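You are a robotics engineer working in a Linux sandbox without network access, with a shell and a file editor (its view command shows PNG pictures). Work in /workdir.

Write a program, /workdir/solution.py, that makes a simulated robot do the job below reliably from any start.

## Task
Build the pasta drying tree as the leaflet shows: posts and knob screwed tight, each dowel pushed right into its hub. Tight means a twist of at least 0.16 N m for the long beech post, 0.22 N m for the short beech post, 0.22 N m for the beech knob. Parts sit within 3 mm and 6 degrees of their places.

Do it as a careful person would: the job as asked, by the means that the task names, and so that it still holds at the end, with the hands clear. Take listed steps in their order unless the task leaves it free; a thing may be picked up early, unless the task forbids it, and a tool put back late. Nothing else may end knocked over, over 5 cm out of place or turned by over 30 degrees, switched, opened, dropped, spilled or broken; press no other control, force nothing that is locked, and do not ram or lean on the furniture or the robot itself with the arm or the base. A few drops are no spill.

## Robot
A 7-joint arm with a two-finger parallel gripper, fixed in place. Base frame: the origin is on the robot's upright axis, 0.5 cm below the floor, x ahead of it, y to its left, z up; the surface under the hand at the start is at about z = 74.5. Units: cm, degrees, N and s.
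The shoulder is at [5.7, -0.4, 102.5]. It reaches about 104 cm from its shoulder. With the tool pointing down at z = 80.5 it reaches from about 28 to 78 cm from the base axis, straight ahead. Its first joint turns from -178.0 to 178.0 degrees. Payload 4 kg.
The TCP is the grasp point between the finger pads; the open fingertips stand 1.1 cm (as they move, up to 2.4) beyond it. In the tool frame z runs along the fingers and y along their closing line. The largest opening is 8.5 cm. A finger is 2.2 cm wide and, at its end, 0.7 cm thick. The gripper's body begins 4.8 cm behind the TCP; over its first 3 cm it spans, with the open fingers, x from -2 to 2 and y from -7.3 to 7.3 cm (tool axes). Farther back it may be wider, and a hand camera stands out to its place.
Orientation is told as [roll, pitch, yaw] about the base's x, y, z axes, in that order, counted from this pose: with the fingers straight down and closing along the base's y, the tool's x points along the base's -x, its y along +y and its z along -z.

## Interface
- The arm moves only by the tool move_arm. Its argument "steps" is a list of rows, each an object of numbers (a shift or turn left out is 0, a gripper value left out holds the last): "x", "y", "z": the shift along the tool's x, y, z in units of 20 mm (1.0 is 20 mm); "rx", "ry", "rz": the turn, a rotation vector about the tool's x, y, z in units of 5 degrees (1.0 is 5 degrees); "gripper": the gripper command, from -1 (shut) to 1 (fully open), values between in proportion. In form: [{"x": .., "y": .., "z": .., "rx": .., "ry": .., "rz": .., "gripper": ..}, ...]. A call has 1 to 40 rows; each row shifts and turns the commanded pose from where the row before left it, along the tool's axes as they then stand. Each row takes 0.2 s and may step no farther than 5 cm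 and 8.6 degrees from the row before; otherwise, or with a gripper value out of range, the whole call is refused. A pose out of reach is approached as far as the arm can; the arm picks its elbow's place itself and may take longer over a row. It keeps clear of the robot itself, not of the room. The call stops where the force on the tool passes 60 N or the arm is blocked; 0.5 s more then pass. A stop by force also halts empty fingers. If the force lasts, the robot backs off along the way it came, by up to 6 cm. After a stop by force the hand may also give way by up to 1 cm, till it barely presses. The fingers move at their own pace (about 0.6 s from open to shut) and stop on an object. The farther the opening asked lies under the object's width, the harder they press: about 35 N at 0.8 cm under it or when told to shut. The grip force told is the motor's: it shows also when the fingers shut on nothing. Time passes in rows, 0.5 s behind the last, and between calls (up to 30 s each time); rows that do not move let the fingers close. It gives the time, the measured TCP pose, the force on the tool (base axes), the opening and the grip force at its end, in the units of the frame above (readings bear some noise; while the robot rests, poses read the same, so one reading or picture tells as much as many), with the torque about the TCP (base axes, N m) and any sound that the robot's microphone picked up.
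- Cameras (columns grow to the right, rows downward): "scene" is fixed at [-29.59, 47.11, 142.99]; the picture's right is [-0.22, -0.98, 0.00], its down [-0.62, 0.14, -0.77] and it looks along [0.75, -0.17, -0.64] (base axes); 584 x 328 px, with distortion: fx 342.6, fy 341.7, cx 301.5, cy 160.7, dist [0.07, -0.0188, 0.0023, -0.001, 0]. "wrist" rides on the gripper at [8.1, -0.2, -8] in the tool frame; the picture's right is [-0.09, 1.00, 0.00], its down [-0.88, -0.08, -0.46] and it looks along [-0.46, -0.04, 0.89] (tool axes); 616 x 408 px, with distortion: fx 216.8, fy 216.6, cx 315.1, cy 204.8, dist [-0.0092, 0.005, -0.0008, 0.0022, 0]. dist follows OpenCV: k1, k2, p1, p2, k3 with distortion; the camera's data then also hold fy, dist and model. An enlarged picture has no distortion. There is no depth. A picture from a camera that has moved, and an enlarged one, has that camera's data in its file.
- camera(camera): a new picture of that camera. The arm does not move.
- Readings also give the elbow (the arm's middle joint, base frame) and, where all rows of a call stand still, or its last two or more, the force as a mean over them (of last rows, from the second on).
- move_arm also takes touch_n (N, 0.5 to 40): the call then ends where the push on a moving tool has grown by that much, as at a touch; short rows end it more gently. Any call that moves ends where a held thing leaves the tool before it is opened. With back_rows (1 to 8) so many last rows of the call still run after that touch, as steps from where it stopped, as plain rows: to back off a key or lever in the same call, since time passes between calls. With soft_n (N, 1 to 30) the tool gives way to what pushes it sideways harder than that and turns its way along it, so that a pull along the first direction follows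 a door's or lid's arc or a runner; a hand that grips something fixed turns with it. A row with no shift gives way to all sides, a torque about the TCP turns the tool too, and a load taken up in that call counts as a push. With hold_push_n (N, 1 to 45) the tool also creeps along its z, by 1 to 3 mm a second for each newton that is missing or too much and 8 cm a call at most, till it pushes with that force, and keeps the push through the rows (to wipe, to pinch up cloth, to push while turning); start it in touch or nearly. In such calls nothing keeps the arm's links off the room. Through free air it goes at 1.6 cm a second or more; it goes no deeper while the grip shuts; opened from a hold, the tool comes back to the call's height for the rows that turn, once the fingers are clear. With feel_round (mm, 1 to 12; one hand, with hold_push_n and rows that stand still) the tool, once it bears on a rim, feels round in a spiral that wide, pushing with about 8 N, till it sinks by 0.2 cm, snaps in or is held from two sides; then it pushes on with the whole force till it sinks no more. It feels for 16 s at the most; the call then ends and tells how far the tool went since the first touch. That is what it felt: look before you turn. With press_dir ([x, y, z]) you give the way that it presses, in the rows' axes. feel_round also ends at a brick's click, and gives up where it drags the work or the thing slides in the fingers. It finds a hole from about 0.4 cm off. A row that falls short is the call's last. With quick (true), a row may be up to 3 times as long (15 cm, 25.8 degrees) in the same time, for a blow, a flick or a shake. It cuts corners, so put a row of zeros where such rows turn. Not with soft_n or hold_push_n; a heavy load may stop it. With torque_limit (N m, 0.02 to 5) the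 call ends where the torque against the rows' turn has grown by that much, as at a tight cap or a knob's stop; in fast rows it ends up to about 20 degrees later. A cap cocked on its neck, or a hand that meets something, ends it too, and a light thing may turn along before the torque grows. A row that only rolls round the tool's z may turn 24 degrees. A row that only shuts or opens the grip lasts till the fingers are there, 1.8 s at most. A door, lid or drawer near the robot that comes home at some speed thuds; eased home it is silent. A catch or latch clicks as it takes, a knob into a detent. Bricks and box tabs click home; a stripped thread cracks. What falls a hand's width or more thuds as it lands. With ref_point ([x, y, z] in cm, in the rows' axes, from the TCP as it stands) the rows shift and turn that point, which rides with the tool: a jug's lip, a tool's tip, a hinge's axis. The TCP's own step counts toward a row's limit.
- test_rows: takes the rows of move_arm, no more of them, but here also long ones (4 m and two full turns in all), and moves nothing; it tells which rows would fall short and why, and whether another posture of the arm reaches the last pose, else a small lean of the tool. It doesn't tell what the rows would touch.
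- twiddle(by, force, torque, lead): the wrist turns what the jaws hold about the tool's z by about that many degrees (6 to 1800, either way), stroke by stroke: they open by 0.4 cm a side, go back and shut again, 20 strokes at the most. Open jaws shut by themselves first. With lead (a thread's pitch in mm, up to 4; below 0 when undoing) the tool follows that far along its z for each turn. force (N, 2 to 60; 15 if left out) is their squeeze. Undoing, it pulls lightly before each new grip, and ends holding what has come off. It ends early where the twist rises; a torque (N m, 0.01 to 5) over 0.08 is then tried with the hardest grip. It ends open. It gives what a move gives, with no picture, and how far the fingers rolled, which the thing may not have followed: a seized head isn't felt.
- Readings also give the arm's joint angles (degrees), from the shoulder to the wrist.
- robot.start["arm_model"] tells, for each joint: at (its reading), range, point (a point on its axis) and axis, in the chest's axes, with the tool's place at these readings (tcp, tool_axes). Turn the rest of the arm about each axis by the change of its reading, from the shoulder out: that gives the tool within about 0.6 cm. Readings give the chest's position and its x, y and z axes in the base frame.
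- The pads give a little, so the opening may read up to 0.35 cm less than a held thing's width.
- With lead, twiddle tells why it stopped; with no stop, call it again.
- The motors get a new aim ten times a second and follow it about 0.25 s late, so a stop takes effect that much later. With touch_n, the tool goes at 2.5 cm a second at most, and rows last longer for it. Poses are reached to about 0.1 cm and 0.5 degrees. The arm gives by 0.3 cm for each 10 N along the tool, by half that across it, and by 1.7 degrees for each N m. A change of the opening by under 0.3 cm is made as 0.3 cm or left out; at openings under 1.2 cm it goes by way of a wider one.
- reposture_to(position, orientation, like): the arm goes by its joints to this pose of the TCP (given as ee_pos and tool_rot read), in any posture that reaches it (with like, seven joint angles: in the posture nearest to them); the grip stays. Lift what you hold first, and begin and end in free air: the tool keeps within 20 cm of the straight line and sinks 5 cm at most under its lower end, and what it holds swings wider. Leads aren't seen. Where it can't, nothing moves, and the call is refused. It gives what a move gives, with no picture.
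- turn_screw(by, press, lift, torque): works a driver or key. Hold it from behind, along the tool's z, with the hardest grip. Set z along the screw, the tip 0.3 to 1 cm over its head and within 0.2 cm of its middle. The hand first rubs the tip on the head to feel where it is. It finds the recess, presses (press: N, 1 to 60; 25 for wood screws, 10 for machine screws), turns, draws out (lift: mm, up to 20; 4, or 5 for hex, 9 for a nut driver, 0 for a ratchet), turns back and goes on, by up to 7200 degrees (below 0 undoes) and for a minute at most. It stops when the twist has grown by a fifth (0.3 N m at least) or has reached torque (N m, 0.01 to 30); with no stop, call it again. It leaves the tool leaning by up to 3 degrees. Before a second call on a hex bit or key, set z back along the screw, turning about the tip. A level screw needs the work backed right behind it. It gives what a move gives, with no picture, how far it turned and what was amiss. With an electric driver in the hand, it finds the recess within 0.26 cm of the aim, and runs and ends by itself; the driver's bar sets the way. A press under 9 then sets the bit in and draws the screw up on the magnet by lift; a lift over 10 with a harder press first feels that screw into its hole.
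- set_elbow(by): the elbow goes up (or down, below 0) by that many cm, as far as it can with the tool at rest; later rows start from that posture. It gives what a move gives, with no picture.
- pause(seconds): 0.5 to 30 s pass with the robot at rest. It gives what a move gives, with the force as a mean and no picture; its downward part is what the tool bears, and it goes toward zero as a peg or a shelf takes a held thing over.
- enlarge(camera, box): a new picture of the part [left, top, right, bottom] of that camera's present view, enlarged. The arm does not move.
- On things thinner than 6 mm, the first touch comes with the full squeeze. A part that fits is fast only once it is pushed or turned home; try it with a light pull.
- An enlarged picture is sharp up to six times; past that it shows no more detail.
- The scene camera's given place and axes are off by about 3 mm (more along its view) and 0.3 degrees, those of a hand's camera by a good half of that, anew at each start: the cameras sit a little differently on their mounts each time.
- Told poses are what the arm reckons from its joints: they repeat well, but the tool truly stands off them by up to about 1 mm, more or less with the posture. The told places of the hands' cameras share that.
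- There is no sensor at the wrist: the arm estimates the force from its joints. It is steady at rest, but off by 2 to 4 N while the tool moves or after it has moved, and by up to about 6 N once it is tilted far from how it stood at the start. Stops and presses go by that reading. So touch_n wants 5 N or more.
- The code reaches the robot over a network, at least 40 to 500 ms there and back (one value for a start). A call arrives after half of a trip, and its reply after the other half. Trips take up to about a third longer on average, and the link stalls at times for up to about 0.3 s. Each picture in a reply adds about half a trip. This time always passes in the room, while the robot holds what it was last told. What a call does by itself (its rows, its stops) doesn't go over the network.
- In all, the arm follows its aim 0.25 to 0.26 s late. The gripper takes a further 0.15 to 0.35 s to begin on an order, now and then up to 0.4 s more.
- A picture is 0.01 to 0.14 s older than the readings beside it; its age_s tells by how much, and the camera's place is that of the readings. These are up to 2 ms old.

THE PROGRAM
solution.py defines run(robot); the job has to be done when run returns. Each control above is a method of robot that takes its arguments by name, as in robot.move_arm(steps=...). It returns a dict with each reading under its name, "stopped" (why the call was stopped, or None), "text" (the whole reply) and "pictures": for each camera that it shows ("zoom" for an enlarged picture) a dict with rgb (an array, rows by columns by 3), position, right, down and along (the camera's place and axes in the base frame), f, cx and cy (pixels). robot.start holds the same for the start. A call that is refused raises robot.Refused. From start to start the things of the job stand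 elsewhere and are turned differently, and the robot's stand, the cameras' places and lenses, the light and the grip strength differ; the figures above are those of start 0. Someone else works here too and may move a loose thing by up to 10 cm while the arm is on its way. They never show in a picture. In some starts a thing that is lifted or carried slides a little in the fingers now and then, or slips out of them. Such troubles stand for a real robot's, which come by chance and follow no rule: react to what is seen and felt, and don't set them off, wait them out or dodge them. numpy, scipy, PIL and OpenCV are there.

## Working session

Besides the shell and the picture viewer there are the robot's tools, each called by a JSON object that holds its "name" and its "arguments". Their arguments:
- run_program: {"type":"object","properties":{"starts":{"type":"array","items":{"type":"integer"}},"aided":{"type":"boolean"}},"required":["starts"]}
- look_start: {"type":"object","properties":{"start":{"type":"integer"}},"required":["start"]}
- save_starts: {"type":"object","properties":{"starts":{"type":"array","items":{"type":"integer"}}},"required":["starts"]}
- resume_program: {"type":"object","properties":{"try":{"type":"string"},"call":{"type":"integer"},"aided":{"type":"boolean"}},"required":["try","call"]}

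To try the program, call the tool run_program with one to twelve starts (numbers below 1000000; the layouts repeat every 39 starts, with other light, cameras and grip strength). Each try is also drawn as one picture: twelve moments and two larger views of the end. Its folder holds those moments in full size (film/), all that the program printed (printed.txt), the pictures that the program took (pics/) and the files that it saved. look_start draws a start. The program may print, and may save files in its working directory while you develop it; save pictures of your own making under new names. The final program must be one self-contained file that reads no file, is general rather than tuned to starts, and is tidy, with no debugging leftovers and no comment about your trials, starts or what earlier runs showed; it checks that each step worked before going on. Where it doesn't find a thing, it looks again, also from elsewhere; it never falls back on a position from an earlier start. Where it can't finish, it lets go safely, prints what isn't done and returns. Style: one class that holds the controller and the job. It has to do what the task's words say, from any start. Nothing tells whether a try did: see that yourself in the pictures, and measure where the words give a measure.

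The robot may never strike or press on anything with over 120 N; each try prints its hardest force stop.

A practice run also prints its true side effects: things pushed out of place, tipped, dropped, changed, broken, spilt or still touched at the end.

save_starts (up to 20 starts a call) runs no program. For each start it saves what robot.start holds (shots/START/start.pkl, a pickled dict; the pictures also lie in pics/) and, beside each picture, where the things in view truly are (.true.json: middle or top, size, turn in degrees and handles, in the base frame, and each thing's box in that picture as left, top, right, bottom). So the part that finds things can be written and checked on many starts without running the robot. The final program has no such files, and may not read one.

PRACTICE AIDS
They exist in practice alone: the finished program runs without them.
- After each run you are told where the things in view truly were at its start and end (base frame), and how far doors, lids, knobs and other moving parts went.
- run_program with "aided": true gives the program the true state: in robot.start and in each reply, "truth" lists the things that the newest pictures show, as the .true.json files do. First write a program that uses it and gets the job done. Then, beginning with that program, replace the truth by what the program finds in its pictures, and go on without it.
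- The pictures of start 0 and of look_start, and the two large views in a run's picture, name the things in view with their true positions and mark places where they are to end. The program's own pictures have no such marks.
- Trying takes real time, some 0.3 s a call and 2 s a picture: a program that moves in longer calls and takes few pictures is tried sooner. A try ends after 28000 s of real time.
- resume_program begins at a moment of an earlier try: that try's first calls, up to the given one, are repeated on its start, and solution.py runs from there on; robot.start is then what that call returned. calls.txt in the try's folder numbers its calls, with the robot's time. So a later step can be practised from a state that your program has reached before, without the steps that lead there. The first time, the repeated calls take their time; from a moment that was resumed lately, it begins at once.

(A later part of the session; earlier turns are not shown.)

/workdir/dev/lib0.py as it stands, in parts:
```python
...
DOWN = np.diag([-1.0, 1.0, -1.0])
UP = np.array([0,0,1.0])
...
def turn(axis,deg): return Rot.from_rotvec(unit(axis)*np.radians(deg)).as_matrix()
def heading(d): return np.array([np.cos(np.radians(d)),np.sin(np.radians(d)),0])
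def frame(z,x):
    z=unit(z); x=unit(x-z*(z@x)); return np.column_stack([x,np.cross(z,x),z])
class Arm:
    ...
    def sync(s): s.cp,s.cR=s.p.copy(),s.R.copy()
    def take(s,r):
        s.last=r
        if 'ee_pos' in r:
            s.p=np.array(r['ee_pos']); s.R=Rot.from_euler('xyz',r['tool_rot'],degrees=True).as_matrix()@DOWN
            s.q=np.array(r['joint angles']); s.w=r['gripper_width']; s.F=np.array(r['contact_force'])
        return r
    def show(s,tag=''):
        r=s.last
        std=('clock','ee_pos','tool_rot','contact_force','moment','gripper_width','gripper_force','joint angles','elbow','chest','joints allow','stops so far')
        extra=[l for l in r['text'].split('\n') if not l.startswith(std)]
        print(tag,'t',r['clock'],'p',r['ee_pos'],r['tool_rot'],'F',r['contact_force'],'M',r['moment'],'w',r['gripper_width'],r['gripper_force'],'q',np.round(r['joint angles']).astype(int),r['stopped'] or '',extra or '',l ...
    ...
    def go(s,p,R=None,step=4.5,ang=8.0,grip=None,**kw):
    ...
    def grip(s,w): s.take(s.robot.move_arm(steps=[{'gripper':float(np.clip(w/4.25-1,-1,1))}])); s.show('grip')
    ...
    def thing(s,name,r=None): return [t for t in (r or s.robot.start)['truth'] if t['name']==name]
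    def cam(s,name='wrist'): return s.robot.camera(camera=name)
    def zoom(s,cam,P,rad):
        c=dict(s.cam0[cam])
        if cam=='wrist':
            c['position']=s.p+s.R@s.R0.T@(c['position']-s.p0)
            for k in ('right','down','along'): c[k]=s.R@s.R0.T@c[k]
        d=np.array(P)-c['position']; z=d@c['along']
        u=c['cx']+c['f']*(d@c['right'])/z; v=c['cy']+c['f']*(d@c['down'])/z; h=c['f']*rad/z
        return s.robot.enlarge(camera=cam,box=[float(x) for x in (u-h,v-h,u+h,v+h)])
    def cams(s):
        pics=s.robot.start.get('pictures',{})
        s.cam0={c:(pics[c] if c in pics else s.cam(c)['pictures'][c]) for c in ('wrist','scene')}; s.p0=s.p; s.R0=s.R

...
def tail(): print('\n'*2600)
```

View /workdir/view/a.png

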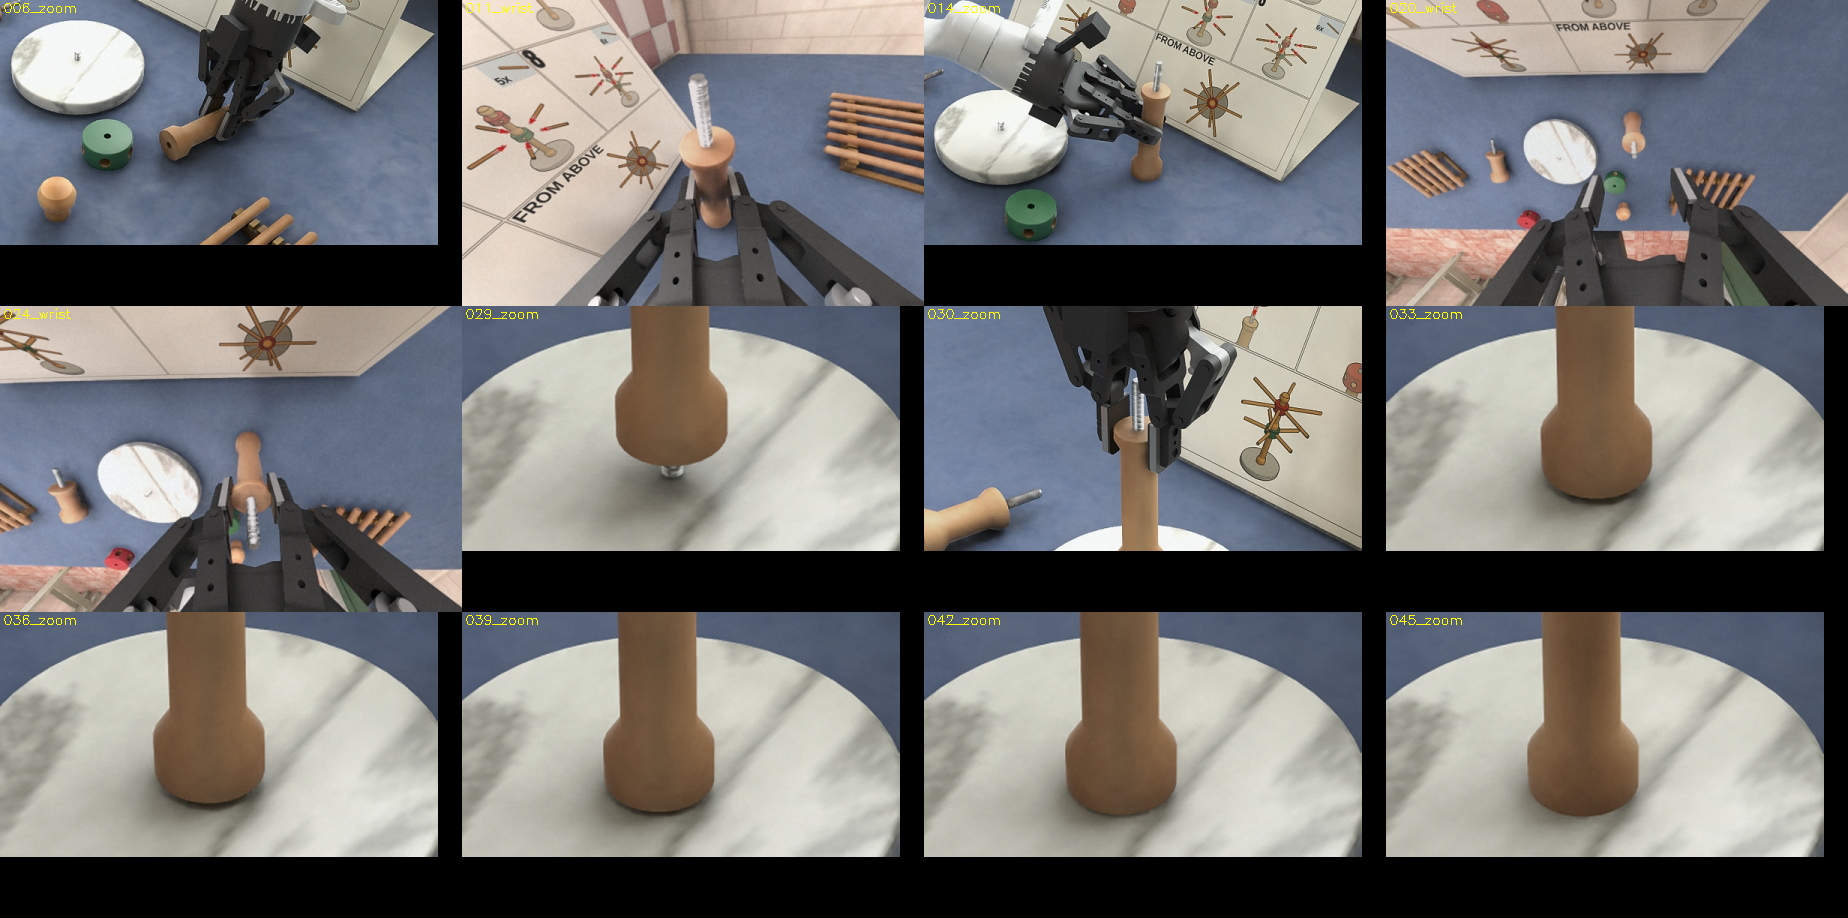

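```bash
cd /workdir; cat > dev/e3.py <<'E'
def run(robot):
    a=Arm(robot); a.cams(); S=0.959; Z=73.97
    def tr():
        r=a.cam('scene'); print('   ',[(t['centre'],t['yaw'],t['tilt']) for n in ('long beech post','marble base') for t in a.thing(n,r)])
    R=turn(UP,240)@DOWN; p=np.array([51.6,-4.7,88.3])
    a.go(p,R,grip=5)
    a.grip(0)
    a.go(p,turn(UP,60)@a.cR,ang=4); tr()
    for i in range(2):
        a.go(p,turn(UP,-15)@a.cR,ang=3); tr()
    for i in range(12):
        a.go(p,turn(UP,-6)@a.cR,ang=2); tr()
    a.grip(5); tr()
    a.go(p,turn(UP,180)@DOWN)
    a.grip(0); tr()
    for i in range(3):
        a.go(a.cp+0.3*UP,step=0.1); tr()
    a.go(a.cp+1*UP,step=0.2); tr()
    a.go(a.cp-0.5*UP,step=0.2); tr()
    a.go(a.cp+[3,7,0],turn(UP,-40)@a.cR,step=1); tr()
    a.go(a.cp-1.4*UP,step=0.2); tr()
    a.grip(5); tr()
    a.go(a.cp+15*UP)
    tail()
E
cat dev/lib0.py dev/e3.py > solution.py
```

```text
(no output)
```

{"name": "resume_program", "arguments": {"try": "007_start5", "call": 35, "aided": true}}

```text
start 5: the program ran to its end; ended at 204 s after 56 calls; force stops 0; side effects: none; picture: runs/008_start5/film.png
truly, at the start (base frame, cm): marble base middle [52.0, -4.9, 75.7], turned -88.0 degrees; green hub middle [42.7, -15.9, 75.4], turned -150.0 degrees; short dowel middle [48.7, 37.5, 75.9], turned -77.0 degrees; short dowel middle [49.5, 34.3, 75.9], turned -77.0 degrees; short dowel middle [50.2, 31.3, 75.9], turned -77.0 degrees; short dowel middle [50.9, 28.4, 75.9], turned -77.0 degrees; short dowel middle [51.6, 25.4, 75.9], turned -77.0 degrees; red hub middle [30.7, 13.4, 75.4], turned 98.0 degrees; long dowel middle [37.5, -32.7, 75.9], turned -102.0 degrees; long dowel middle [36.8, -35.7, 75.9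], turned -102.0 degrees; long dowel middle [36.2, -38.7, 75.9], turned -102.0 degrees; long dowel middle [35.5, -41.7, 75.9], turned -102.0 degrees; long dowel middle [34.9, -44.7, 75.9], turned -102.0 degrees; long dowel middle [34.2, -47.9, 75.9], turned -102.0 degrees; long beech post middle [53.6, -24.5, 75.7], turned -20.0 degrees; short beech post middle [52.6, 10.8, 75.7], turned -19.0 degrees
truly, at the end (base frame, cm): marble base middle [54.5, 2.3, 75.7], turned -146.0 degrees; green hub middle [42.7, -15.9, 75.4], turned -150.0 degrees; short dowel middle [48.7, 37.5, 75.9], turned -77.0 degrees; short dowel middle [49.5, 34.3, 75.9], turned -77.0 degrees; short dowel middle [50.2, 31.3, 75.9], turned -77.0 degrees; short dowel middle [50.9, 28.4, 75.9], turned -77.0 degrees; short dowel middle [51.6, 25.4, 75.9], turned -77.0 degrees; red hub middle [30.7, 13.4, 75.4], turned 98.0 degrees; long dowel middle [37.5, -32.7, 75.9], turned -102.0 degrees; long dowel middle [36.8, -35.7, 75.9], turned -102.0 degrees; long dowel middle [36.2, -38.7, 75.9], turned -102.0 degrees; long dowel middle [35.5, -41.7, 75.9], turned -102.0 degrees; long dowel middle [34.9, -44.7, 75.9], turned -102.0 degrees; long dowel middle [34.2, -47.9, 75.9], turned -102.0 degrees; long beech post middle [54.5, 2.3, 84.0], turned 130.0 degrees; short beech post middle [54.0, 14.9, 75.7], turned 70.0 degrees
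```

```bash
cd /workdir; D=$(ls -d runs/* | tail -1); echo $D; grep . $D/printed.txt | sed "s/q \[[^]]*\]//; s/go err \[[^]]*\]//" | cut -c1-260
```

```text
runs/008_start5
 [0.14 0.04 0.1 ] t 152.1 p [51.57, -4.71, 88.3] [-0.1, 0.1, -119.9] F [-0.8, 3.1, 0.2] M [-0.6, -0.18, -0.11] w 5.08 0.1    
grip t 154.1 p [51.55, -4.69, 88.35] [-0.1, 0.1, -120.0] F [-2.0, 1.4, -0.2] M [-0.42, -0.33, -0.15] w 3.2 37.0   ['mean force: [-1.8, 1.48, -0.01]'] 
 [-0.05  0.09 -0.1 ] t 157.8 p [51.56, -4.72, 88.36] [-0.1, 0.0, -60.1] F [-0.2, 0.9, -1.0] M [-0.12, -0.05, -0.12] w 3.2 36.5    
    [([51.6, -4.7, 84.0], -104.0, 0), ([51.6, -4.7, 75.7], -87.0, 0)]
 [-0.03  0.1  -0.1 ] t 159.8 p [51.55, -4.72, 88.36] [-0.1, 0.0, -75.1] F [0.3, 0.7, -0.1] M [-0.23, -0.14, -0.18] w 3.2 37.1    
    [([51.6, -4.7, 84.0], -119.0, 0), ([51.6, -4.7, 75.7], -87.0, 0)]
 [ 0.   0.1 -0.1] t 161.8 p [51.55, -4.72, 88.35] [-0.1, 0.0, -90.1] F [-1.6, 0.3, -0.9] M [-0.24, -0.22, 0.07] w 3.2 36.9    
    [([51.6, -4.7, 84.0], -134.0, 0), ([51.6, -4.7, 75.7], -87.0, 0)]
 [0.11 0.09 0.2 ] t 163.6 p [51.54, -4.72, 88.35] [-0.1, 0.1, -95.8] F [-1.6, 1.6, -0.2] M [-0.31, -0.19, -0.01] w 3.2 36.6    
    [([51.6, -4.7, 84.0], -140.0, 0), ([51.6, -4.7, 75.7], -87.0, 0)]
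 [0.02 0.1  0.1 ] t 165.4 p [51.54, -4.72, 88.35] [-0.1, 0.0, -101.9] F [-0.8, 1.4, -0.1] M [-0.25, -0.18, -0.02] w 3.2 36.5    
    [([51.6, -4.7, 84.0], -146.0, 0), ([51.6, -4.7, 75.7], -87.0, 0)]
 [0.13 0.06 0.3 ] t 167.0 p [51.54, -4.72, 88.35] [-0.1, 0.1, -107.7] F [-1.1, 1.6, -1.9] M [-0.28, -0.17, 0.03] w 3.2 37.1    
    [([51.6, -4.7, 84.0], -152.0, 0), ([51.6, -4.7, 75.7], -87.0, 0)]
 [0.13 0.05 0.5 ] t 168.6 p [51.54, -4.72, 88.34] [-0.1, 0.1, -113.5] F [-1.6, 0.2, -0.9] M [-0.16, -0.27, 0.28] w 3.2 36.9    
    [([51.6, -4.7, 84.0], -158.0, 0), ([51.6, -4.7, 75.7], -87.0, 0)]
 [0.14 0.04 0.6 ] t 170.4 p [51.53, -4.72, 88.34] [-0.1, 0.1, -119.4] F [-0.8, 0.6, -0.8] M [-0.21, -0.23, 0.2] w 3.2 36.8    
    [([51.6, -4.7, 84.0], -163.0, 0), ([51.6, -4.7, 75.7], -87.0, 0)]
 [0.14 0.02 0.6 ] t 172.1 p [51.53, -4.71, 88.34] [-0.1, 0.1, -125.4] F [-1.6, 1.5, -0.8] M [-0.41, -0.31, 0.26] w 3.2 36.7    
    [([51.6, -4.7, 84.0], -169.0, 0), ([51.6, -4.7, 75.7], -87.0, 0)]
 [0.14 0.01 0.7 ] t 173.7 p [51.54, -4.7, 88.34] [-0.1, 0.1, -131.3] F [-0.9, 0.4, -0.3] M [-0.18, -0.14, 0.35] w 3.2 36.3    
    [([51.6, -4.7, 84.0], -172.0, 0), ([51.6, -4.7, 75.7], -87.0, 0)]
 [ 0.14 -0.01  0.7 ] t 175.3 p [51.54, -4.7, 88.34] [-0.1, 0.1, -137.3] F [-0.9, 0.4, -0.1] M [-0.12, -0.06, 0.36] w 3.15 35.7    
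    [([51.6, -4.7, 84.0], -172.0, 0), ([51.6, -4.7, 75.7], -87.0, 0)]
 [0.08 0.06 0.8 ] t 176.9 p [51.55, -4.68, 88.33] [-0.1, 0.0, -143.2] F [-0.6, 1.6, -0.3] M [-0.31, 0.03, 0.34] w 3.15 35.2    
    [([51.5, -4.7, 84.0], -175.0, 0), ([51.5, -4.7, 75.7], -90.0, 0)]
 [0.09 0.05 1.1 ] t 178.5 p [51.54, -4.67, 88.32] [-0.1, 0.0, -148.9] F [-0.9, 0.4, -0.2] M [-0.15, -0.02, 0.49] w 3.2 36.0    
    [([51.5, -4.7, 84.0], -180.0, 0), ([51.5, -4.7, 75.7], -95.0, 0)]
 [ 0.04 -0.09  1.2 ] t 180.1 p [51.56, -4.62, 88.32] [0.0, 0.1, -154.8] F [0.2, 1.1, -0.8] M [-0.26, 0.03, 0.53] w 3.2 36.0    
    [([51.5, -4.6, 84.0], 175.0, 0), ([51.5, -4.6, 75.7], -100.0, 0)]
 [ 0.03 -0.09  0.6 ] t 181.8 p [51.59, -4.62, 88.31] [0.0, 0.1, -161.4] F [-2.6, 1.6, -0.6] M [-0.07, -0.27, 0.36] w 3.2 36.1    
    [([51.5, -4.6, 84.0], 169.0, 0), ([51.5, -4.6, 75.7], -106.0, 0)]
grip t 183.4 p [51.48, -4.68, 88.33] [0.0, 0.1, -161.9] F [-1.8, -0.2, -0.4] M [0.03, -0.27, -0.08] w 5.08 0.1   ['mean force: [-1.59, 0.8, -0.65]'] 
    [([51.5, -4.6, 84.0], 169.0, 0), ([51.5, -4.6, 75.7], -106.0, 0)]
 [ 0.2 -0.1  0.3] t 185.0 p [51.52, -4.64, 88.33] [-0.2, 0.1, -179.7] F [-1.3, 0.8, -0.6] M [-0.2, -0.29, 0.05] w 5.04 0.1    
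grip t 186.8 p [51.56, -4.63, 88.34] [-0.1, -0.2, -180.0] F [-0.8, -1.4, -2.1] M [0.26, -0.27, 0.04] w 3.15 36.5   ['mean force: [-0.96, -0.66, -1.46]'] 
    [([51.5, -4.6, 84.0], 169.0, 0), ([51.5, -4.6, 75.7], -106.0, 0)]
 [ 0.1  0.2 -0. ] t 188.4 p [51.55, -4.62, 88.34] [-0.1, -0.2, -180.0] F [0.5, -1.9, -10.1] M [0.25, -0.27, 0.04] w 3.15 36.2    
    [([51.5, -4.6, 84.0], 169.0, 0), ([51.5, -4.6, 75.7], -106.0, 0)]
 [-0.1  0.4  0. ] t 190.0 p [51.54, -4.7, 88.57] [0.1, -0.4, 180.0] F [-0.7, 0.8, -13.5] M [-0.17, -0.23, -0.02] w 3.15 36.5    
    [([51.5, -4.7, 84.2], 169.0, 0), ([51.5, -4.8, 75.9], -106.0, 0)]
 [-0.1  0.5  0. ] t 191.7 p [51.54, -4.67, 89.2] [0.1, -0.5, -180.0] F [-0.8, 0.8, -10.3] M [-0.2, -0.08, -0.01] w 3.15 36.3    
    [([51.6, -4.7, 84.9], 169.0, 0), ([51.6, -4.7, 76.6], -106.0, 0)]
 [-0.1  0.4  0. ] t 193.7 p [51.51, -4.69, 90.17] [0.1, -0.4, -180.0] F [-1.6, 1.8, -12.9] M [-0.36, -0.17, -0.14] w 3.15 35.8    
    [([51.5, -4.7, 85.8], 169.0, 0), ([51.5, -4.7, 77.5], -106.0, 0)]
 [-0.1  0.4  0. ] t 195.3 p [51.6, -4.64, 89.7] [0.1, -0.4, -180.0] F [-1.9, 0.4, -11.4] M [-0.16, -0.19, -0.14] w 3.15 36.9    
    [([51.6, -4.7, 85.3], 169.0, 0), ([51.5, -4.7, 77.0], -106.0, 0)]
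 [-0.17  0.27  0.  ] t 197.9 p [54.55, 2.21, 89.65] [0.3, -0.1, 140.0] F [-1.1, -0.1, -12.6] M [-0.11, -0.36, -0.07] w 3.15 36.6    
    [([54.5, 2.3, 85.3], 130.0, 0), ([54.5, 2.3, 77.0], -146.0, 0)]
 [0.13 0.15 0.3 ] t 200.5 p [54.57, 2.32, 88.36] [0.0, -0.2, 140.3] F [-1.1, 0.6, -10.4] M [-0.23, -0.18, 0.08] w 3.15 36.5    
    [([54.5, 2.3, 84.0], 130.0, 0), ([54.5, 2.3, 75.7], -146.0, 0)]
grip t 202.3 p [54.56, 2.33, 88.26] [0.0, -0.1, 140.3] F [-1.0, 0.5, -0.1] M [-0.13, -0.16, 0.07] w 5.04 0.1   ['mean force: [-1.87, 0.29, -2.49]'] 
    [([54.5, 2.3, 84.0], 130.0, 0), ([54.5, 2.3, 75.7], -146.0, 0)]
 [0.  0.  0.3] t 204.1 p [54.55, 2.33, 103.31] [0.0, 0.0, 140.3] F [-2.4, -0.2, -1.3] M [0.0, -0.38, 0.08] w 5.04 0.1    
```

```bash
cd /workdir; cat > dev/geo2.py <<'E'
import pickle, numpy as np, cv2
np.set_printoptions(precision=2, suppress=True, linewidth=200)
d=pickle.load(open('runs/005_start5/e1.pkl','rb'))
A=np.zeros((3,3));B=np.zeros(3)
for key,uv in (('green hub',(339,196)),('long beech post',(287,262))):
    c=d[key][1]['pictures']['wrist']; im=c['rgb'].astype(int)
    m=(im[...,0]-im[...,2]>15).astype(np.uint8); n,l=cv2.connectedComponents(m); k=(l==l[uv[1],uv[0]]).astype(np.uint8)
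    dt=cv2.distanceTransform(k,cv2.DIST_L2,5); y,x=np.mean(np.nonzero(dt>dt.max()-1.5),1)
    r=c['along']+c['right']*(x-c['cx'])/c['f']+c['down']*(y-c['cy'])/c['fy']
    for z in (76.5,77): print(c['position']+r*(z-c['position'][2])/r[2])
E
python3 dev/geo2.py
cat >> dev/lib0.py <<'E'
def screw(a,p,name):
    az=np.degrees(np.arctan2(p[1],p[0]-6))
    for k in range(8):
        n=int((a.q[6]+140)//14) 
        rows=[{'rz':14/5}]*n
        r=a.take(a.robot.move_arm(steps=rows,torque_limit=0.25)); a.show('stroke')
        if r['stopped']:
            a.sync(); a.cR=frame(-UP,a.R[:,0]) if 0 else a.R
            for i in range(3):
                a.go(a.cp,turn(UP,-10)@a.cR,ang=3)
                r=a.cam('scene'); print('   ',[(t['centre'],t['yaw'],t['tilt']) for n in (name,'green hub','red hub','marble base') for t in a.thing(n,r)])
            a.grip(6); return
        a.cR=turn(a.cR[:,2],14*n)@a.cR
        a.grip(5.5)
        r=a.cam('scene'); print('   ',[(t['centre'],t['yaw'],t['tilt']) for n in (name,'green hub','red hub','marble base') for t in a.thing(n,r)])
        a.take(a.robot.move_arm(steps=[{'rz':-22.5/5}]*12)); a.show('back'); a.cR=turn(a.cR[:,2],-270)@a.cR
E
cat > dev/e4.py <<'E'
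def run(robot):
    a=Arm(robot); a.cams(); S=0.959; Z=73.97
    Rf=turn(UP,180)@DOWN; B=np.array([51.56,-4.69,Z]); 
    def tr(*names):
        r=a.zoom('scene',a.p-2*UP,6); print('   ',[(t['centre'],t['yaw'],t['tilt']) for n in names for t in a.thing(n,r)]); return r
    def hub(name,xy,top):
        h=np.array([*xy,Z+2.6])
        a.go([*a.cp[:2],top+14]); a.go([*xy,top+14],Rf,grip=8.5); a.go(h+4*UP); a.go(h,step=1.5); a.grip(0); a.cam()
        a.go([*xy,top+10]); a.go([*B[:2],top+10]); a.go([*B[:2],top+2.6+4.2],step=1)
        a.go([*B[:2],top+2.6-0.5],step=0.2,touch_n=6); a.grip(8.5); tr(name); a.go(a.cp+10*UP)
    top=Z+(2.2+12.5)*S
    hub('green hub',[42.7,-15.9],top)
    u=heading(-19); c=np.array([52.6,10.8,75.7]); foot=c-5.4*u
    t=np.radians(28)
    R=frame(-(np.cos(t)*UP+np.sin(t)*u),u)
    g=foot+4.2*u
    tcp=g-0.9*R[:,2]
    a.go(tcp+25*UP,R,grip=6)
    a.go(tcp+6*UP)
    a.go(tcp+0.3*UP,step=2)
    a.grip(0)
    a.go(tcp+20*UP)
    Q=turn(UP,90)@turn(np.cross(u,UP),90+2.1)
    spot=np.array([66,25,Z])
    p=spot+Q@(tcp+0.3*UP-foot)
    a.go(p+22*UP,Q@R)
    a.go(p+1*UP,step=2)
    a.go(p-0.5*UP,step=0.1,touch_n=5); tr('short beech post')
    a.grip(6)
    a.go(a.cp+25*UP)
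    a.go(spot+22*UP,Rf)
    r=a.cam(); th=a.thing('short beech post',r)[0]; print(th)
    x=np.array(th['centre']); x[2]=Z+7.5*S+0.0
    a.go(x+8*UP)
    a.go(x,step=1.5)
    a.grip(0)
    a.go(x+21*UP)
    b=np.array([*B[:2],top+(3.8+7.5)*S+0.5])
    a.go(b+2*UP)
    a.go(b,turn(UP,120)@Rf)
    a.go(b-2*UP,step=0.1,touch_n=5); tr('short beech post')
    screw(a,b,'short beech post'); tr('short beech post')
    top+=(2.8+7.5)*S
    r=a.cam(); B[:2]=a.thing('short beech post',r)[0]['centre'][:2]
    hub('red hub',[30.7,13.4],top)
    K=np.array([KX,KY,Z+3.0])
    a.go([KX,KY,a.cp[2]],grip=7); a.go(K+8*UP); a.zoom('wrist',K,4); a.go(K,step=1.5); a.zoom('wrist',K,4); a.grip(0); a.zoom('wrist',K,4); a.zoom('scene',K,4)
    a.go([KX,KY,top+10]); b=np.array([*B[:2],top+3.8*S+3.5])
    a.go(b+2*UP); a.go(b,turn(UP,120)@Rf)
    a.go(b-2*UP,step=0.1,touch_n=5); tr('short beech post')
    screw(a,b,'short beech post'); tr('short beech post')
    a.go(a.cp+6*UP); a.go(a.cp,Rf)
    tail()
E
```

```text
[ 32.4  -16.51  76.5 ]
[ 32.64 -16.5   77.  ]
[ 32.22 -16.4   76.5 ]
[ 32.72 -16.59  77.  ]
```

```bash
cd /workdir; sed -i 's/KX/32.57/g; s/KY/-16.52/g' dev/e4.py; cat dev/lib0.py dev/e4.py > solution.py; cat > dev/out.sh <<'E'
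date; D=$(ls -d /workdir/runs/* | tail -1); echo $D; grep . $D/printed.txt | sed "s/; the commanded pose.*//; s/\['mean force/[mean/" | cut -c1-${1:-230}
E
```

```text
(no output)
```

{"name": "resume_program", "arguments": {"try": "007_start5", "call": 35, "aided": true}}

```text
start 5: the program crashed; ended at 401 s after 119 calls; force stops 0; side effects: none; picture: runs/009_start5/film.png
truly, at the start (base frame, cm): marble base middle [52.0, -4.9, 75.7], turned -88.0 degrees; green hub middle [42.7, -15.9, 75.4], turned -150.0 degrees; short dowel middle [48.7, 37.5, 75.9], turned -77.0 degrees; short dowel middle [49.5, 34.3, 75.9], turned -77.0 degrees; short dowel middle [50.2, 31.3, 75.9], turned -77.0 degrees; short dowel middle [50.9, 28.4, 75.9], turned -77.0 degrees; short dowel middle [51.6, 25.4, 75.9], turned -77.0 degrees; red hub middle [30.7, 13.4, 75.4], turned 98.0 degrees; long dowel middle [37.5, -32.7, 75.9], turned -102.0 degrees; long dowel middle [36.8, -35.7, 75.9], turned -102.0 degrees; long dowel middle [36.2, -38.7, 75.9], turned -102.0 degrees; long dowel middle [35.5, -41.7, 75.9], turned -102.0 degrees; long dowel middle [34.9, -44.7, 75.9], turned -102.0 degrees; long dowel middle [34.2, -47.9, 75.9], turned -102.0 degrees; long beech post middle [53.6, -24.5, 75.7], turned -20.0 degrees; short beech post middle [52.6, 10.8, 75.7], turned -19.0 degrees
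truly, at the end (base frame, cm): marble base middle [51.6, -4.7, 75.7], turned -87.0 degrees; green hub middle [51.5, -4.7, 89.5], turned -147.0 degrees; short dowel middle [48.7, 37.5, 75.9], turned -77.0 degrees; short dowel middle [49.5, 34.3, 75.9], turned -77.0 degrees; short dowel middle [50.2, 31.4, 75.9], turned -77.0 degrees; short dowel middle [50.9, 28.4, 75.9], turned -77.0 degrees; short dowel middle [51.6, 25.4, 75.9], turned -77.0 degrees; red hub middle [53.7, 9.4, 75.4], turned -16.0 degrees; long dowel middle [37.5, -32.7, 75.9], turned -102.0 degrees; long dowel middle [36.8, -35.7, 75.9], turned -102.0 degrees; long dowel middle [36.2, -38.7, 75.9], turned -102.0 degrees; long dowel middle [35.5, -41.7, 75.9], turned -102.0 degrees; long dowel middle [34.9, -44.7, 75.9], turned -102.0 degrees; long dowel middle [34.2, -47.9, 75.9], turned -102.0 degrees; long beech post middle [51.6, -4.7, 84.0], turned -164.0 degrees; short beech post middle [51.8, 20.1, 75.7], turned -109.0 degrees
r: 67 N'] 
grip t 381.0 p [48.81, 9.16, 103.1] [0.2, -0.2, 99.8] F [-1.8, 1.5, -2.0] M [-0.42, -0.2, -0.23] w 5.57 0.0 q [ 49  24  55  88 -20  79 -72]  ['mean force: [-1.78, 1.49, -1.97]', 'hardest press of base, trunk or arm so far: 67 N'] 
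    [([51.8, 20.1, 75.7], -109.0, 92), ([51.5, -4.7, 89.5], -147.0, 0), ([53.7, 9.4, 75.4], -16.0, 0), ([51.6, -4.7, 75.7], -87.0, 0)]
back t 385.9 p [48.87, 9.17, 103.13] [0.4, -0.1, 10.4] F [-1.6, 0.7, -0.2] M [-0.21, -0.22, -0.17] w 5.52 0.1 q [-32  49 -93  85  49  95 134]  ['hardest press of base, trunk or arm so far: 67 N'] 
stroke t 391.8 p [48.89, 9.21, 103.08] [0.1, -0.4, 103.9] F [-2.0, 0.0, -0.3] M [-0.11, -0.48, -0.05] w 5.52 0.0 q [ 46  23  50  88 -18  78 -70]  ['hardest press of base, trunk or arm so far: 67 N'] 
grip t 392.6 p [48.92, 9.16, 103.1] [0.1, -0.3, 104.1] F [-1.9, 0.1, 0.2] M [-0.12, -0.49, -0.04] w 5.52 0.2 q [ 45  23  50  88 -18  78 -70]  ['mean force: [-1.88, 0.11, 0.18]', 'hardest press of base, trunk or arm so far: 67 N'] 
    [([51.8, 20.1, 75.7], -109.0, 92), ([51.5, -4.7, 89.5], -147.0, 0), ([53.7, 9.4, 75.4], -16.0, 0), ([51.6, -4.7, 75.7], -87.0, 0)]
back t 397.6 p [48.85, 9.18, 103.12] [0.4, 0.2, 14.1] F [-0.2, 0.7, -1.3] M [-0.13, -0.26, -0.03] w 5.52 0.0 q [-31  49 -93  85  49  96 137]  ['hardest press of base, trunk or arm so far: 67 N'] 
    [([51.8, 20.1, 75.7], -109.0, 92)]
go err [0.14 0.03 0.07] [ 0.24  0.27 -0.2 ] t 399.0 p [48.94, 9.13, 109.16] [0.3, 0.2, 13.8] F [-1.1, 0.1, -0.4] M [-0.06, -0.25, -0.08] w 5.52 0.1 q [-30  45 -94  76  46 103 141]  ['hardest press of base, trunk or arm so far: 67 N'] 
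go err [-0.01  0.14 -0.06] [  -0.    -0.  -118.8] t 401.1 p [48.79, 9.24, 109.03] [0.0, 0.0, 61.2] F [0.0, 0.9, -0.7] M [-0.22, -0.12, -0.08] w 5.52 0.0 q [ -25   58 -114   76   61  118  175]  ['out of reach, approached as far as the arm can: row 7 (row 7: joint 6, 7 at its end (1 is at the shoulder); short by 0.1 cm and 8.0 degrees)', 'hardest press of base, trunk or arm so far: 67 N'] 
Traceback (most recent call last):
  File "solution.py", line 135, in run
    a.go(a.cp+6*UP); a.go(a.cp,Rf)
                     ~~~~^^^^^^^^^
  File "solution.py", line 48, in go
    assert 'out of reach' not in r['text']
           ^^^^^^^^^^^^^^^^^^^^^^^^^^^^^^^
AssertionError
```

```bash
cd /workdir; sh dev/out.sh 300 | grep -v "^go err.*\]  *$" 
```

```text
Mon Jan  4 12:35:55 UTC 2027
/workdir/runs/009_start5
grip t 157.0 p [42.68, -15.91, 76.61] [-0.1, 0.0, -180.0] F [0.2, -0.2, -0.3] M [-0.07, -0.13, 0.0] w 5.59 36.9 q [-21  38   4 116  -6  27  29]  [mean: [-0.05, -0.15, -0.39]'] 
go err [0.04 0.01 0.56] [0.1 0.  0. ] t 167.4 p [51.6, -4.68, 90.73] [-0.1, 0.0, -180.0] F [-1.6, 1.0, 0.7] M [-0.29, -0.19, -0.08] w 5.59 36.5 q [-4 28  3 96 -2 56  8] stopped in row 23: the force on the tool changed by as much as was asked
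grip t 168.7 p [51.6, -4.68, 90.73] [-0.1, -0.1, -180.0] F [-1.6, 1.1, 0.5] M [-0.31, -0.19, -0.09] w 8.49 0.1 q [-4 28  3 96 -2 56  8]  [mean: [-1.58, 1.07, 0.51]'] 
    [([51.6, -4.7, 89.5], -150.0, 0)]
grip t 176.3 p [51.78, 11.06, 76.77] [0.1, -27.9, 161.1] F [-1.8, 1.3, -1.1] M [-0.15, -0.18, 0.04] w 2.48 36.5 q [  7  58   2  72 -13  76 -18]  [mean: [-1.82, 1.42, -1.1]'] 
go err [-0.04  0.05 -6.03] [-0.15 -0.16  0.15] t 177.8 p [51.82, 11.1, 90.46] [0.1, -27.8, 161.1] F [-1.6, 0.5, -0.5] M [-0.18, -0.2, -0.1] w 0.0 28.2 q [  7  48   2  66 -13  92 -21] stopped in row 4: the held thing left the tool
go err [0.73 0.03 2.27] [-0.13 -1.78  0.3 ] t 184.8 p [66.32, 23.84, 81.82] [4.0, 64.5, -105.1] F [-3.3, 2.5, -2.2] M [-0.01, -0.27, -0.25] w 0.0 27.9 q [-34  79 -58  91 -27  18 116] stopped in row 11: the arm was blocked (forearm on something outside)
go err [1.57 0.11 3.97] [-0.09 -2.77 -0.19] t 190.6 p [67.16, 23.92, 82.02] [10.4, 65.0, -99.5] F [-2.6, 1.5, -1.8] M [0.0, -0.29, -0.16] w 0.0 27.8 q [-34  80 -60  91 -26  17 118] stopped in row 26: the arm was blocked (forearm on something outside)
    [([48.8, 9.1, 75.7], -103.0, 92)]
grip t 192.6 p [67.17, 23.92, 82.01] [10.5, 65.0, -99.5] F [-2.6, 1.4, -1.7] M [0.0, -0.3, -0.15] w 6.05 0.1 q [-34  80 -60  91 -26  17 118]  [mean: [-2.61, 1.44, -1.67]', 'hardest press of base, trunk or arm so far: 67 N'] 
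{'name': 'short beech post', 'centre': [48.8, 9.1, 75.7], 'size': [3.6, 3.6, 10.8], 'yaw': -103.0, 'tilt': 92, 'foot_top_z': [73.0, 78.5]}
grip t 204.2 p [48.86, 9.03, 81.27] [0.0, -0.1, -180.0] F [-0.4, 0.6, 0.4] M [-0.08, 0.14, -0.03] w 0.0 29.0 q [ 23  36  16 107 -15  40   2]  [mean: [-0.35, 0.53, 0.45]', 'hardest press of base, trunk or arm so far: 67 N'] 
    [([48.8, 9.1, 75.7], -103.0, 92)]
stroke t 222.3 p [51.62, -4.68, 97.58] [-0.3, -0.1, 47.9] F [-0.7, 0.1, -0.1] M [-0.23, -0.1, -0.17] w 0.0 29.5 q [ 32  33  61  91 -30  73 -98]  ['hardest press of base, trunk or arm so far: 67 N'] 
grip t 223.8 p [51.63, -4.69, 97.57] [-0.2, -0.1, 48.0] F [-0.7, 0.0, -0.3] M [-0.23, -0.11, -0.18] w 5.47 0.0 q [ 32  33  61  91 -30  74 -98]  [mean: [-0.74, -0.02, -0.33]', 'hardest press of base, trunk or arm so far: 67 N'] 
    [([48.8, 9.1, 75.7], -103.0, 92), ([51.5, -4.7, 89.5], -147.0, 0), ([30.7, 13.4, 75.4], 98.0, 0), ([51.6, -4.7, 75.7], -87.0, 0)]
back t 228.6 p [51.6, -4.75, 97.62] [0.3, 0.0, -41.9] F [0.5, 0.4, -1.1] M [-0.26, -0.07, -0.06] w 5.47 0.1 q [-48  52 -86  88  52  88  99]  ['hardest press of base, trunk or arm so far: 67 N'] 
stroke t 232.8 p [51.64, -4.66, 97.55] [0.0, 0.2, 79.8] F [-0.4, 0.8, -0.9] M [-0.18, -0.08, -0.08] w 5.47 0.0 q [ 25  28  47  91 -21  70 -74]  ['hardest press of base, trunk or arm so far: 67 N'] 
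grip t 233.7 p [51.62, -4.71, 97.56] [0.1, 0.2, 80.1] F [-1.0, 1.0, -0.5] M [-0.2, -0.13, -0.07] w 5.47 0.0 q [ 24  28  47  91 -21  70 -74]  [mean: [-0.99, 0.94, -0.54]', 'hardest press of base, trunk or arm so far: 67 N'] 
    [([48.8, 9.1, 75.7], -103.0, 92), ([51.5, -4.7, 89.5], -147.0, 0), ([30.7, 13.4, 75.4], 98.0, 0), ([51.6, -4.7, 75.7], -87.0, 0)]
back t 238.7 p [51.61, -4.7, 97.53] [0.1, 0.2, -10.0] F [-1.0, 0.1, -0.4] M [-0.18, -0.11, -0.12] w 5.47 0.1 q [-47  54 -89  88  54  91 129]  ['hardest press of base, trunk or arm so far: 67 N'] 
stroke t 245.0 p [51.59, -4.68, 97.54] [-0.1, -0.2, 83.8] F [-1.4, -0.6, -0.2] M [-0.05, -0.2, -0.11] w 5.47 0.0 q [ 24  28  46  91 -21  70 -70]  ['hardest press of base, trunk or arm so far: 67 N'] 
grip t 245.9 p [51.61, -4.71, 97.52] [-0.1, -0.1, 84.1] F [-1.9, -0.4, -0.5] M [-0.07, -0.24, -0.12] w 5.47 0.1 q [ 24  28  46  91 -21  70 -70]  [mean: [-1.86, -0.4, -0.47]', 'hardest press of base, trunk or arm so far: 67 N'] 
    [([48.8, 9.1, 75.7], -103.0, 92), ([51.5, -4.7, 89.5], -147.0, 0), ([30.7, 13.4, 75.4], 98.0, 0), ([51.6, -4.7, 75.7], -87.0, 0)]
back t 250.7 p [51.57, -4.75, 97.53] [0.3, -0.1, -5.8] F [-0.7, -0.7, 0.2] M [-0.12, -0.11, -0.14] w 5.47 0.1 q [-47  56 -92  88  56  92 132]  ['hardest press of base, trunk or arm so far: 67 N'] 
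stroke t 253.5 p [51.61, -4.75, 97.56] [0.0, 0.1, -112.2] F [-1.1, 0.5, -1.8] M [-0.17, -0.27, -0.12] w 5.47 0.1 q [-35  31 -45  88  23  70  54] stopped in row 8: the torque grew by the amount asked
    [([48.8, 9.1, 75.7], -103.0, 92), ([51.5, -4.7, 89.5], -147.0, 0), ([30.7, 13.4, 75.4], 98.0, 0), ([51.6, -4.7, 75.7], -87.0, 0)]
    [([48.8, 9.1, 75.7], -103.0, 92), ([51.5, -4.7, 89.5], -147.0, 0), ([30.7, 13.4, 75.4], 98.0, 0), ([51.6, -4.7, 75.7], -87.0, 0)]
    [([48.8, 9.1, 75.7], -103.0, 92), ([51.5, -4.7, 89.5], -147.0, 0), ([30.7, 13.4, 75.4], 98.0, 0), ([51.6, -4.7, 75.7], -87.0, 0)]
grip t 260.2 p [51.6, -4.74, 97.5] [-0.3, 0.1, -142.2] F [-0.3, 0.8, -1.5] M [-0.29, 0.02, -0.11] w 6.0 0.0 q [-30  29 -37  88  18  69  28]  [mean: [-0.29, 0.84, -1.51]', 'hardest press of base, trunk or arm so far: 67 N'] 
    [([48.8, 9.1, 75.7], -103.0, 92)]
grip t 270.0 p [30.68, 13.49, 76.65] [-0.2, -0.2, 179.9] F [-0.3, 0.1, -0.8] M [-0.14, -0.02, -0.18] w 5.63 37.0 q [ 14  33 -19 137  41  15 -70]  [mean: [-0.3, 0.39, -0.32]', 'hardest press of base, trunk or arm so far: 67 N'] 
grip t 282.5 p [48.9, 9.12, 99.94] [-0.2, -0.2, 179.9] F [-0.1, 0.9, 0.0] M [-0.32, -0.01, 0.01] w 8.51 0.1 q [-18  26 -44  89  19  72 -29]  [mean: [-0.05, 0.86, -0.16]', 'heard: thud', 'hardest press of base, trunk or arm so far: 67 N'] 
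    [([53.7, 9.5, 75.4], -16.0, 0)]
grip t 292.7 p [32.49, -16.49, 76.95] [-0.2, -0.1, 179.9] F [-1.1, 1.1, 0.7] M [-0.23, 0.04, -0.15] w 3.96 36.3 q [-44  34 -15 131  27  18   5]  [mean: [-1.04, 1.14, 0.61]', 'hardest press of base, trunk or arm so far: 67 N'] 
    [([51.8, 20.1, 75.7], -109.0, 92)]
stroke t 311.6 p [48.84, 9.2, 103.15] [0.1, -0.2, 89.9] F [-0.9, 0.3, -1.7] M [-0.21, -0.12, -0.1] w 3.91 35.2 q [ 47  23  52  88 -19  78 -84]  ['hardest press of base, trunk or arm so far: 67 N'] 
grip t 312.9 p [48.86, 9.17, 103.12] [0.2, -0.2, 90.0] F [-0.3, 0.4, -1.3] M [-0.23, -0.03, -0.12] w 5.57 0.1 q [ 46  23  51  88 -19  78 -83]  [mean: [-0.34, 0.38, -1.34]', 'heard: thud', 'hardest press of base, trunk or arm so far: 67 N'] 
    [([51.8, 20.1, 75.7], -109.0, 92), ([51.5, -4.7, 89.5], -147.0, 0), ([53.7, 9.4, 75.4], -16.0, 0), ([51.6, -4.7, 75.7], -87.0, 0)]
back t 317.8 p [48.88, 9.04, 103.11] [0.3, 0.2, -0.2] F [-0.8, 0.5, 0.0] M [-0.18, -0.07, -0.05] w 5.52 0.0 q [-32  46 -89  85  46  92 126]  ['hardest press of base, trunk or arm so far: 67 N'] 
stroke t 322.8 p [48.89, 9.14, 103.06] [0.0, -0.1, 93.5] F [0.1, -0.5, -0.8] M [0.04, -0.02, -0.06] w 5.52 0.2 q [ 50  25  57  88 -21  79 -77]  ['hardest press of base, trunk or arm so far: 67 N'] 
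grip t 323.7 p [48.88, 9.15, 103.08] [0.1, -0.1, 93.8] F [0.2, -0.6, -0.9] M [0.06, 0.0, -0.09] w 5.52 0.0 q [ 50  25  57  88 -21  79 -77]  [mean: [0.22, -0.61, -0.93]', 'hardest press of base, trunk or arm so far: 67 N'] 
    [([51.8, 20.1, 75.7], -109.0, 92), ([51.5, -4.7, 89.5], -147.0, 0), ([53.7, 9.4, 75.4], -16.0, 0), ([51.6, -4.7, 75.7], -87.0, 0)]
back t 328.6 p [48.87, 9.19, 103.17] [0.2, 0.1, 4.1] F [-0.5, 0.1, -0.6] M [-0.18, -0.17, -0.15] w 5.52 0.1 q [-31  43 -84  85  42  90 134]  ['hardest press of base, trunk or arm so far: 67 N'] 
stroke t 335.3 p [48.82, 9.16, 103.1] [0.2, -0.1, 97.8] F [0.2, 0.1, -0.8] M [-0.25, 0.07, -0.06] w 5.52 0.0 q [ 46  23  50  88 -18  78 -76]  ['hardest press of base, trunk or arm so far: 67 N'] 
grip t 336.2 p [48.81, 9.17, 103.09] [0.2, -0.1, 98.0] F [0.2, -0.1, -0.7] M [-0.23, 0.06, -0.04] w 5.52 0.1 q [ 46  23  50  88 -18  78 -76]  [mean: [0.16, -0.01, -0.73]', 'hardest press of base, trunk or arm so far: 67 N'] 
    [([51.8, 20.1, 75.7], -109.0, 92), ([51.5, -4.7, 89.5], -147.0, 0), ([53.7, 9.4, 75.4], -16.0, 0), ([51.6, -4.7, 75.7], -87.0, 0)]
back t 341.1 p [48.88, 9.15, 103.14] [0.3, 0.2, 7.9] F [-2.3, 0.5, -1.7] M [-0.15, -0.5, -0.13] w 5.52 0.1 q [-31  48 -91  85  48  94 132]  ['hardest press of base, trunk or arm so far: 67 N'] 
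stroke t 346.2 p [48.88, 9.2, 103.09] [0.1, -0.1, 101.7] F [0.5, 0.2, 0.3] M [-0.15, -0.05, -0.15] w 5.52 0.1 q [ 48  24  54  88 -20  78 -71]  ['hardest press of base, trunk or arm so far: 67 N'] 
grip t 347.1 p [48.89, 9.15, 103.11] [0.1, -0.1, 102.0] F [0.3, 0.9, 0.1] M [-0.26, -0.08, -0.17] w 5.52 0.0 q [ 48  24  54  88 -20  78 -70]  [mean: [0.3, 0.86, 0.15]', 'hardest press of base, trunk or arm so far: 67 N'] 
    [([51.8, 20.1, 75.7], -109.0, 92), ([51.5, -4.7, 89.5], -147.0, 0), ([53.7, 9.4, 75.4], -16.0, 0), ([51.6, -4.7, 75.7], -87.0, 0)]
back t 352.0 p [48.88, 9.16, 103.12] [0.5, 0.1, 12.0] F [-0.8, 1.4, -0.8] M [-0.33, -0.18, -0.04] w 5.57 0.1 q [-31  48 -92  85  48  95 136]  ['hardest press of base, trunk or arm so far: 67 N'] 
stroke t 356.6 p [48.83, 9.22, 103.08] [0.1, -0.3, 105.8] F [-0.3, 0.4, -0.4] M [-0.23, -0.13, -0.03] w 5.52 0.2 q [ 47  24  53  88 -19  78 -67]  ['hardest press of base, trunk or arm so far: 67 N'] 
grip t 357.5 p [48.84, 9.18, 103.12] [0.1, -0.3, 106.1] F [-0.3, -0.4, -0.5] M [-0.11, -0.13, -0.03] w 5.57 0.0 q [ 47  24  52  88 -19  78 -67]  [mean: [-0.27, -0.41, -0.5]', 'hardest press of base, trunk or arm so far: 67 N'] 
    [([51.8, 20.1, 75.7], -109.0, 92), ([51.5, -4.7, 89.5], -147.0, 0), ([53.7, 9.4, 75.4], -16.0, 0), ([51.6, -4.7, 75.7], -87.0, 0)]
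back t 362.6 p [48.85, 9.2, 103.1] [-0.1, 0.2, 16.0] F [-0.6, 1.7, 0.0] M [-0.35, -0.26, -0.16] w 5.52 0.0 q [-31  49 -92  85  49  96 139]  ['hardest press of base, trunk or arm so far: 67 N'] 
stroke t 368.1 p [48.85, 9.14, 103.09] [0.1, -0.3, 109.8] F [-0.1, 0.5, -1.0] M [-0.15, -0.11, 0.02] w 5.52 0.1 q [ 47  24  52  88 -19  78 -63]  ['hardest press of base, trunk or arm so far: 67 N'] 
grip t 369.0 p [48.85, 9.13, 103.11] [0.1, -0.3, 109.9] F [-0.3, 0.5, -0.9] M [-0.16, -0.14, 0.02] w 5.52 0.1 q [ 47  24  52  88 -19  78 -63]  [mean: [-0.36, 0.46, -0.9]', 'hardest press of base, trunk or arm so far: 67 N'] 
    [([51.8, 20.1, 75.7], -109.0, 92), ([51.5, -4.7, 89.5], -147.0, 0), ([53.7, 9.4, 75.4], -16.0, 0), ([51.6, -4.7, 75.7], -87.0, 0)]
back t 373.9 p [48.88, 9.1, 103.17] [0.2, 0.0, 20.1] F [0.4, 0.7, 0.1] M [-0.21, 0.05, -0.13] w 5.52 0.1 q [-31  49 -94  85  49  96 143]  ['hardest press of base, trunk or arm so far: 67 N'] 
stroke t 380.1 p [48.8, 9.18, 103.12] [0.1, -0.2, 99.7] F [-1.8, 1.6, -2.0] M [-0.41, -0.2, -0.24] w 5.57 0.0 q [ 49  24  55  88 -20  78 -72]  ['hardest press of base, trunk or arm so far: 67 N'] 
grip t 381.0 p [48.81, 9.16, 103.1] [0.2, -0.2, 99.8] F [-1.8, 1.5, -2.0] M [-0.42, -0.2, -0.23] w 5.57 0.0 q [ 49  24  55  88 -20  79 -72]  [mean: [-1.78, 1.49, -1.97]', 'hardest press of base, trunk or arm so far: 67 N'] 
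    [([51.8, 20.1, 75.7], -109.0, 92), ([51.5, -4.7, 89.5], -147.0, 0), ([53.7, 9.4, 75.4], -16.0, 0), ([51.6, -4.7, 75.7], -87.0, 0)]
back t 385.9 p [48.87, 9.17, 103.13] [0.4, -0.1, 10.4] F [-1.6, 0.7, -0.2] M [-0.21, -0.22, -0.17] w 5.52 0.1 q [-32  49 -93  85  49  95 134]  ['hardest press of base, trunk or arm so far: 67 N'] 
stroke t 391.8 p [48.89, 9.21, 103.08] [0.1, -0.4, 103.9] F [-2.0, 0.0, -0.3] M [-0.11, -0.48, -0.05] w 5.52 0.0 q [ 46  23  50  88 -18  78 -70]  ['hardest press of base, trunk or arm so far: 67 N'] 
grip t 392.6 p [48.92, 9.16, 103.1] [0.1, -0.3, 104.1] F [-1.9, 0.1, 0.2] M [-0.12, -0.49, -0.04] w 5.52 0.2 q [ 45  23  50  88 -18  78 -70]  [mean: [-1.88, 0.11, 0.18]', 'hardest press of base, trunk or arm so far: 67 N'] 
    [([51.8, 20.1, 75.7], -109.0, 92), ([51.5, -4.7, 89.5], -147.0, 0), ([53.7, 9.4, 75.4], -16.0, 0), ([51.6, -4.7, 75.7], -87.0, 0)]
back t 397.6 p [48.85, 9.18, 103.12] [0.4, 0.2, 14.1] F [-0.2, 0.7, -1.3] M [-0.13, -0.26, -0.03] w 5.52 0.0 q [-31  49 -93  85  49  96 137]  ['hardest press of base, trunk or arm so far: 67 N'] 
    [([51.8, 20.1, 75.7], -109.0, 92)]
go err [-0.01  0.14 -0.06] [  -0.    -0.  -118.8] t 401.1 p [48.79, 9.24, 109.03] [0.0, 0.0, 61.2] F [0.0, 0.9, -0.7] M [-0.22, -0.12, -0.08] w 5.52 0.0 q [ -25   58 -114   76   61  118  175]  ['out of reach, approached as far as the arm can: row 7 (row 7: joint 6, 7 at its end (1 is at the shoulder
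Traceback (most recent call last):
  File "solution.py", line 135, in run
    a.go(a.cp+6*UP); a.go(a.cp,Rf)
                     ~~~~^^^^^^^^^
  File "solution.py", line 48, in go
    assert 'out of reach' not in r['text']
           ^^^^^^^^^^^^^^^^^^^^^^^^^^^^^^^
AssertionError
```

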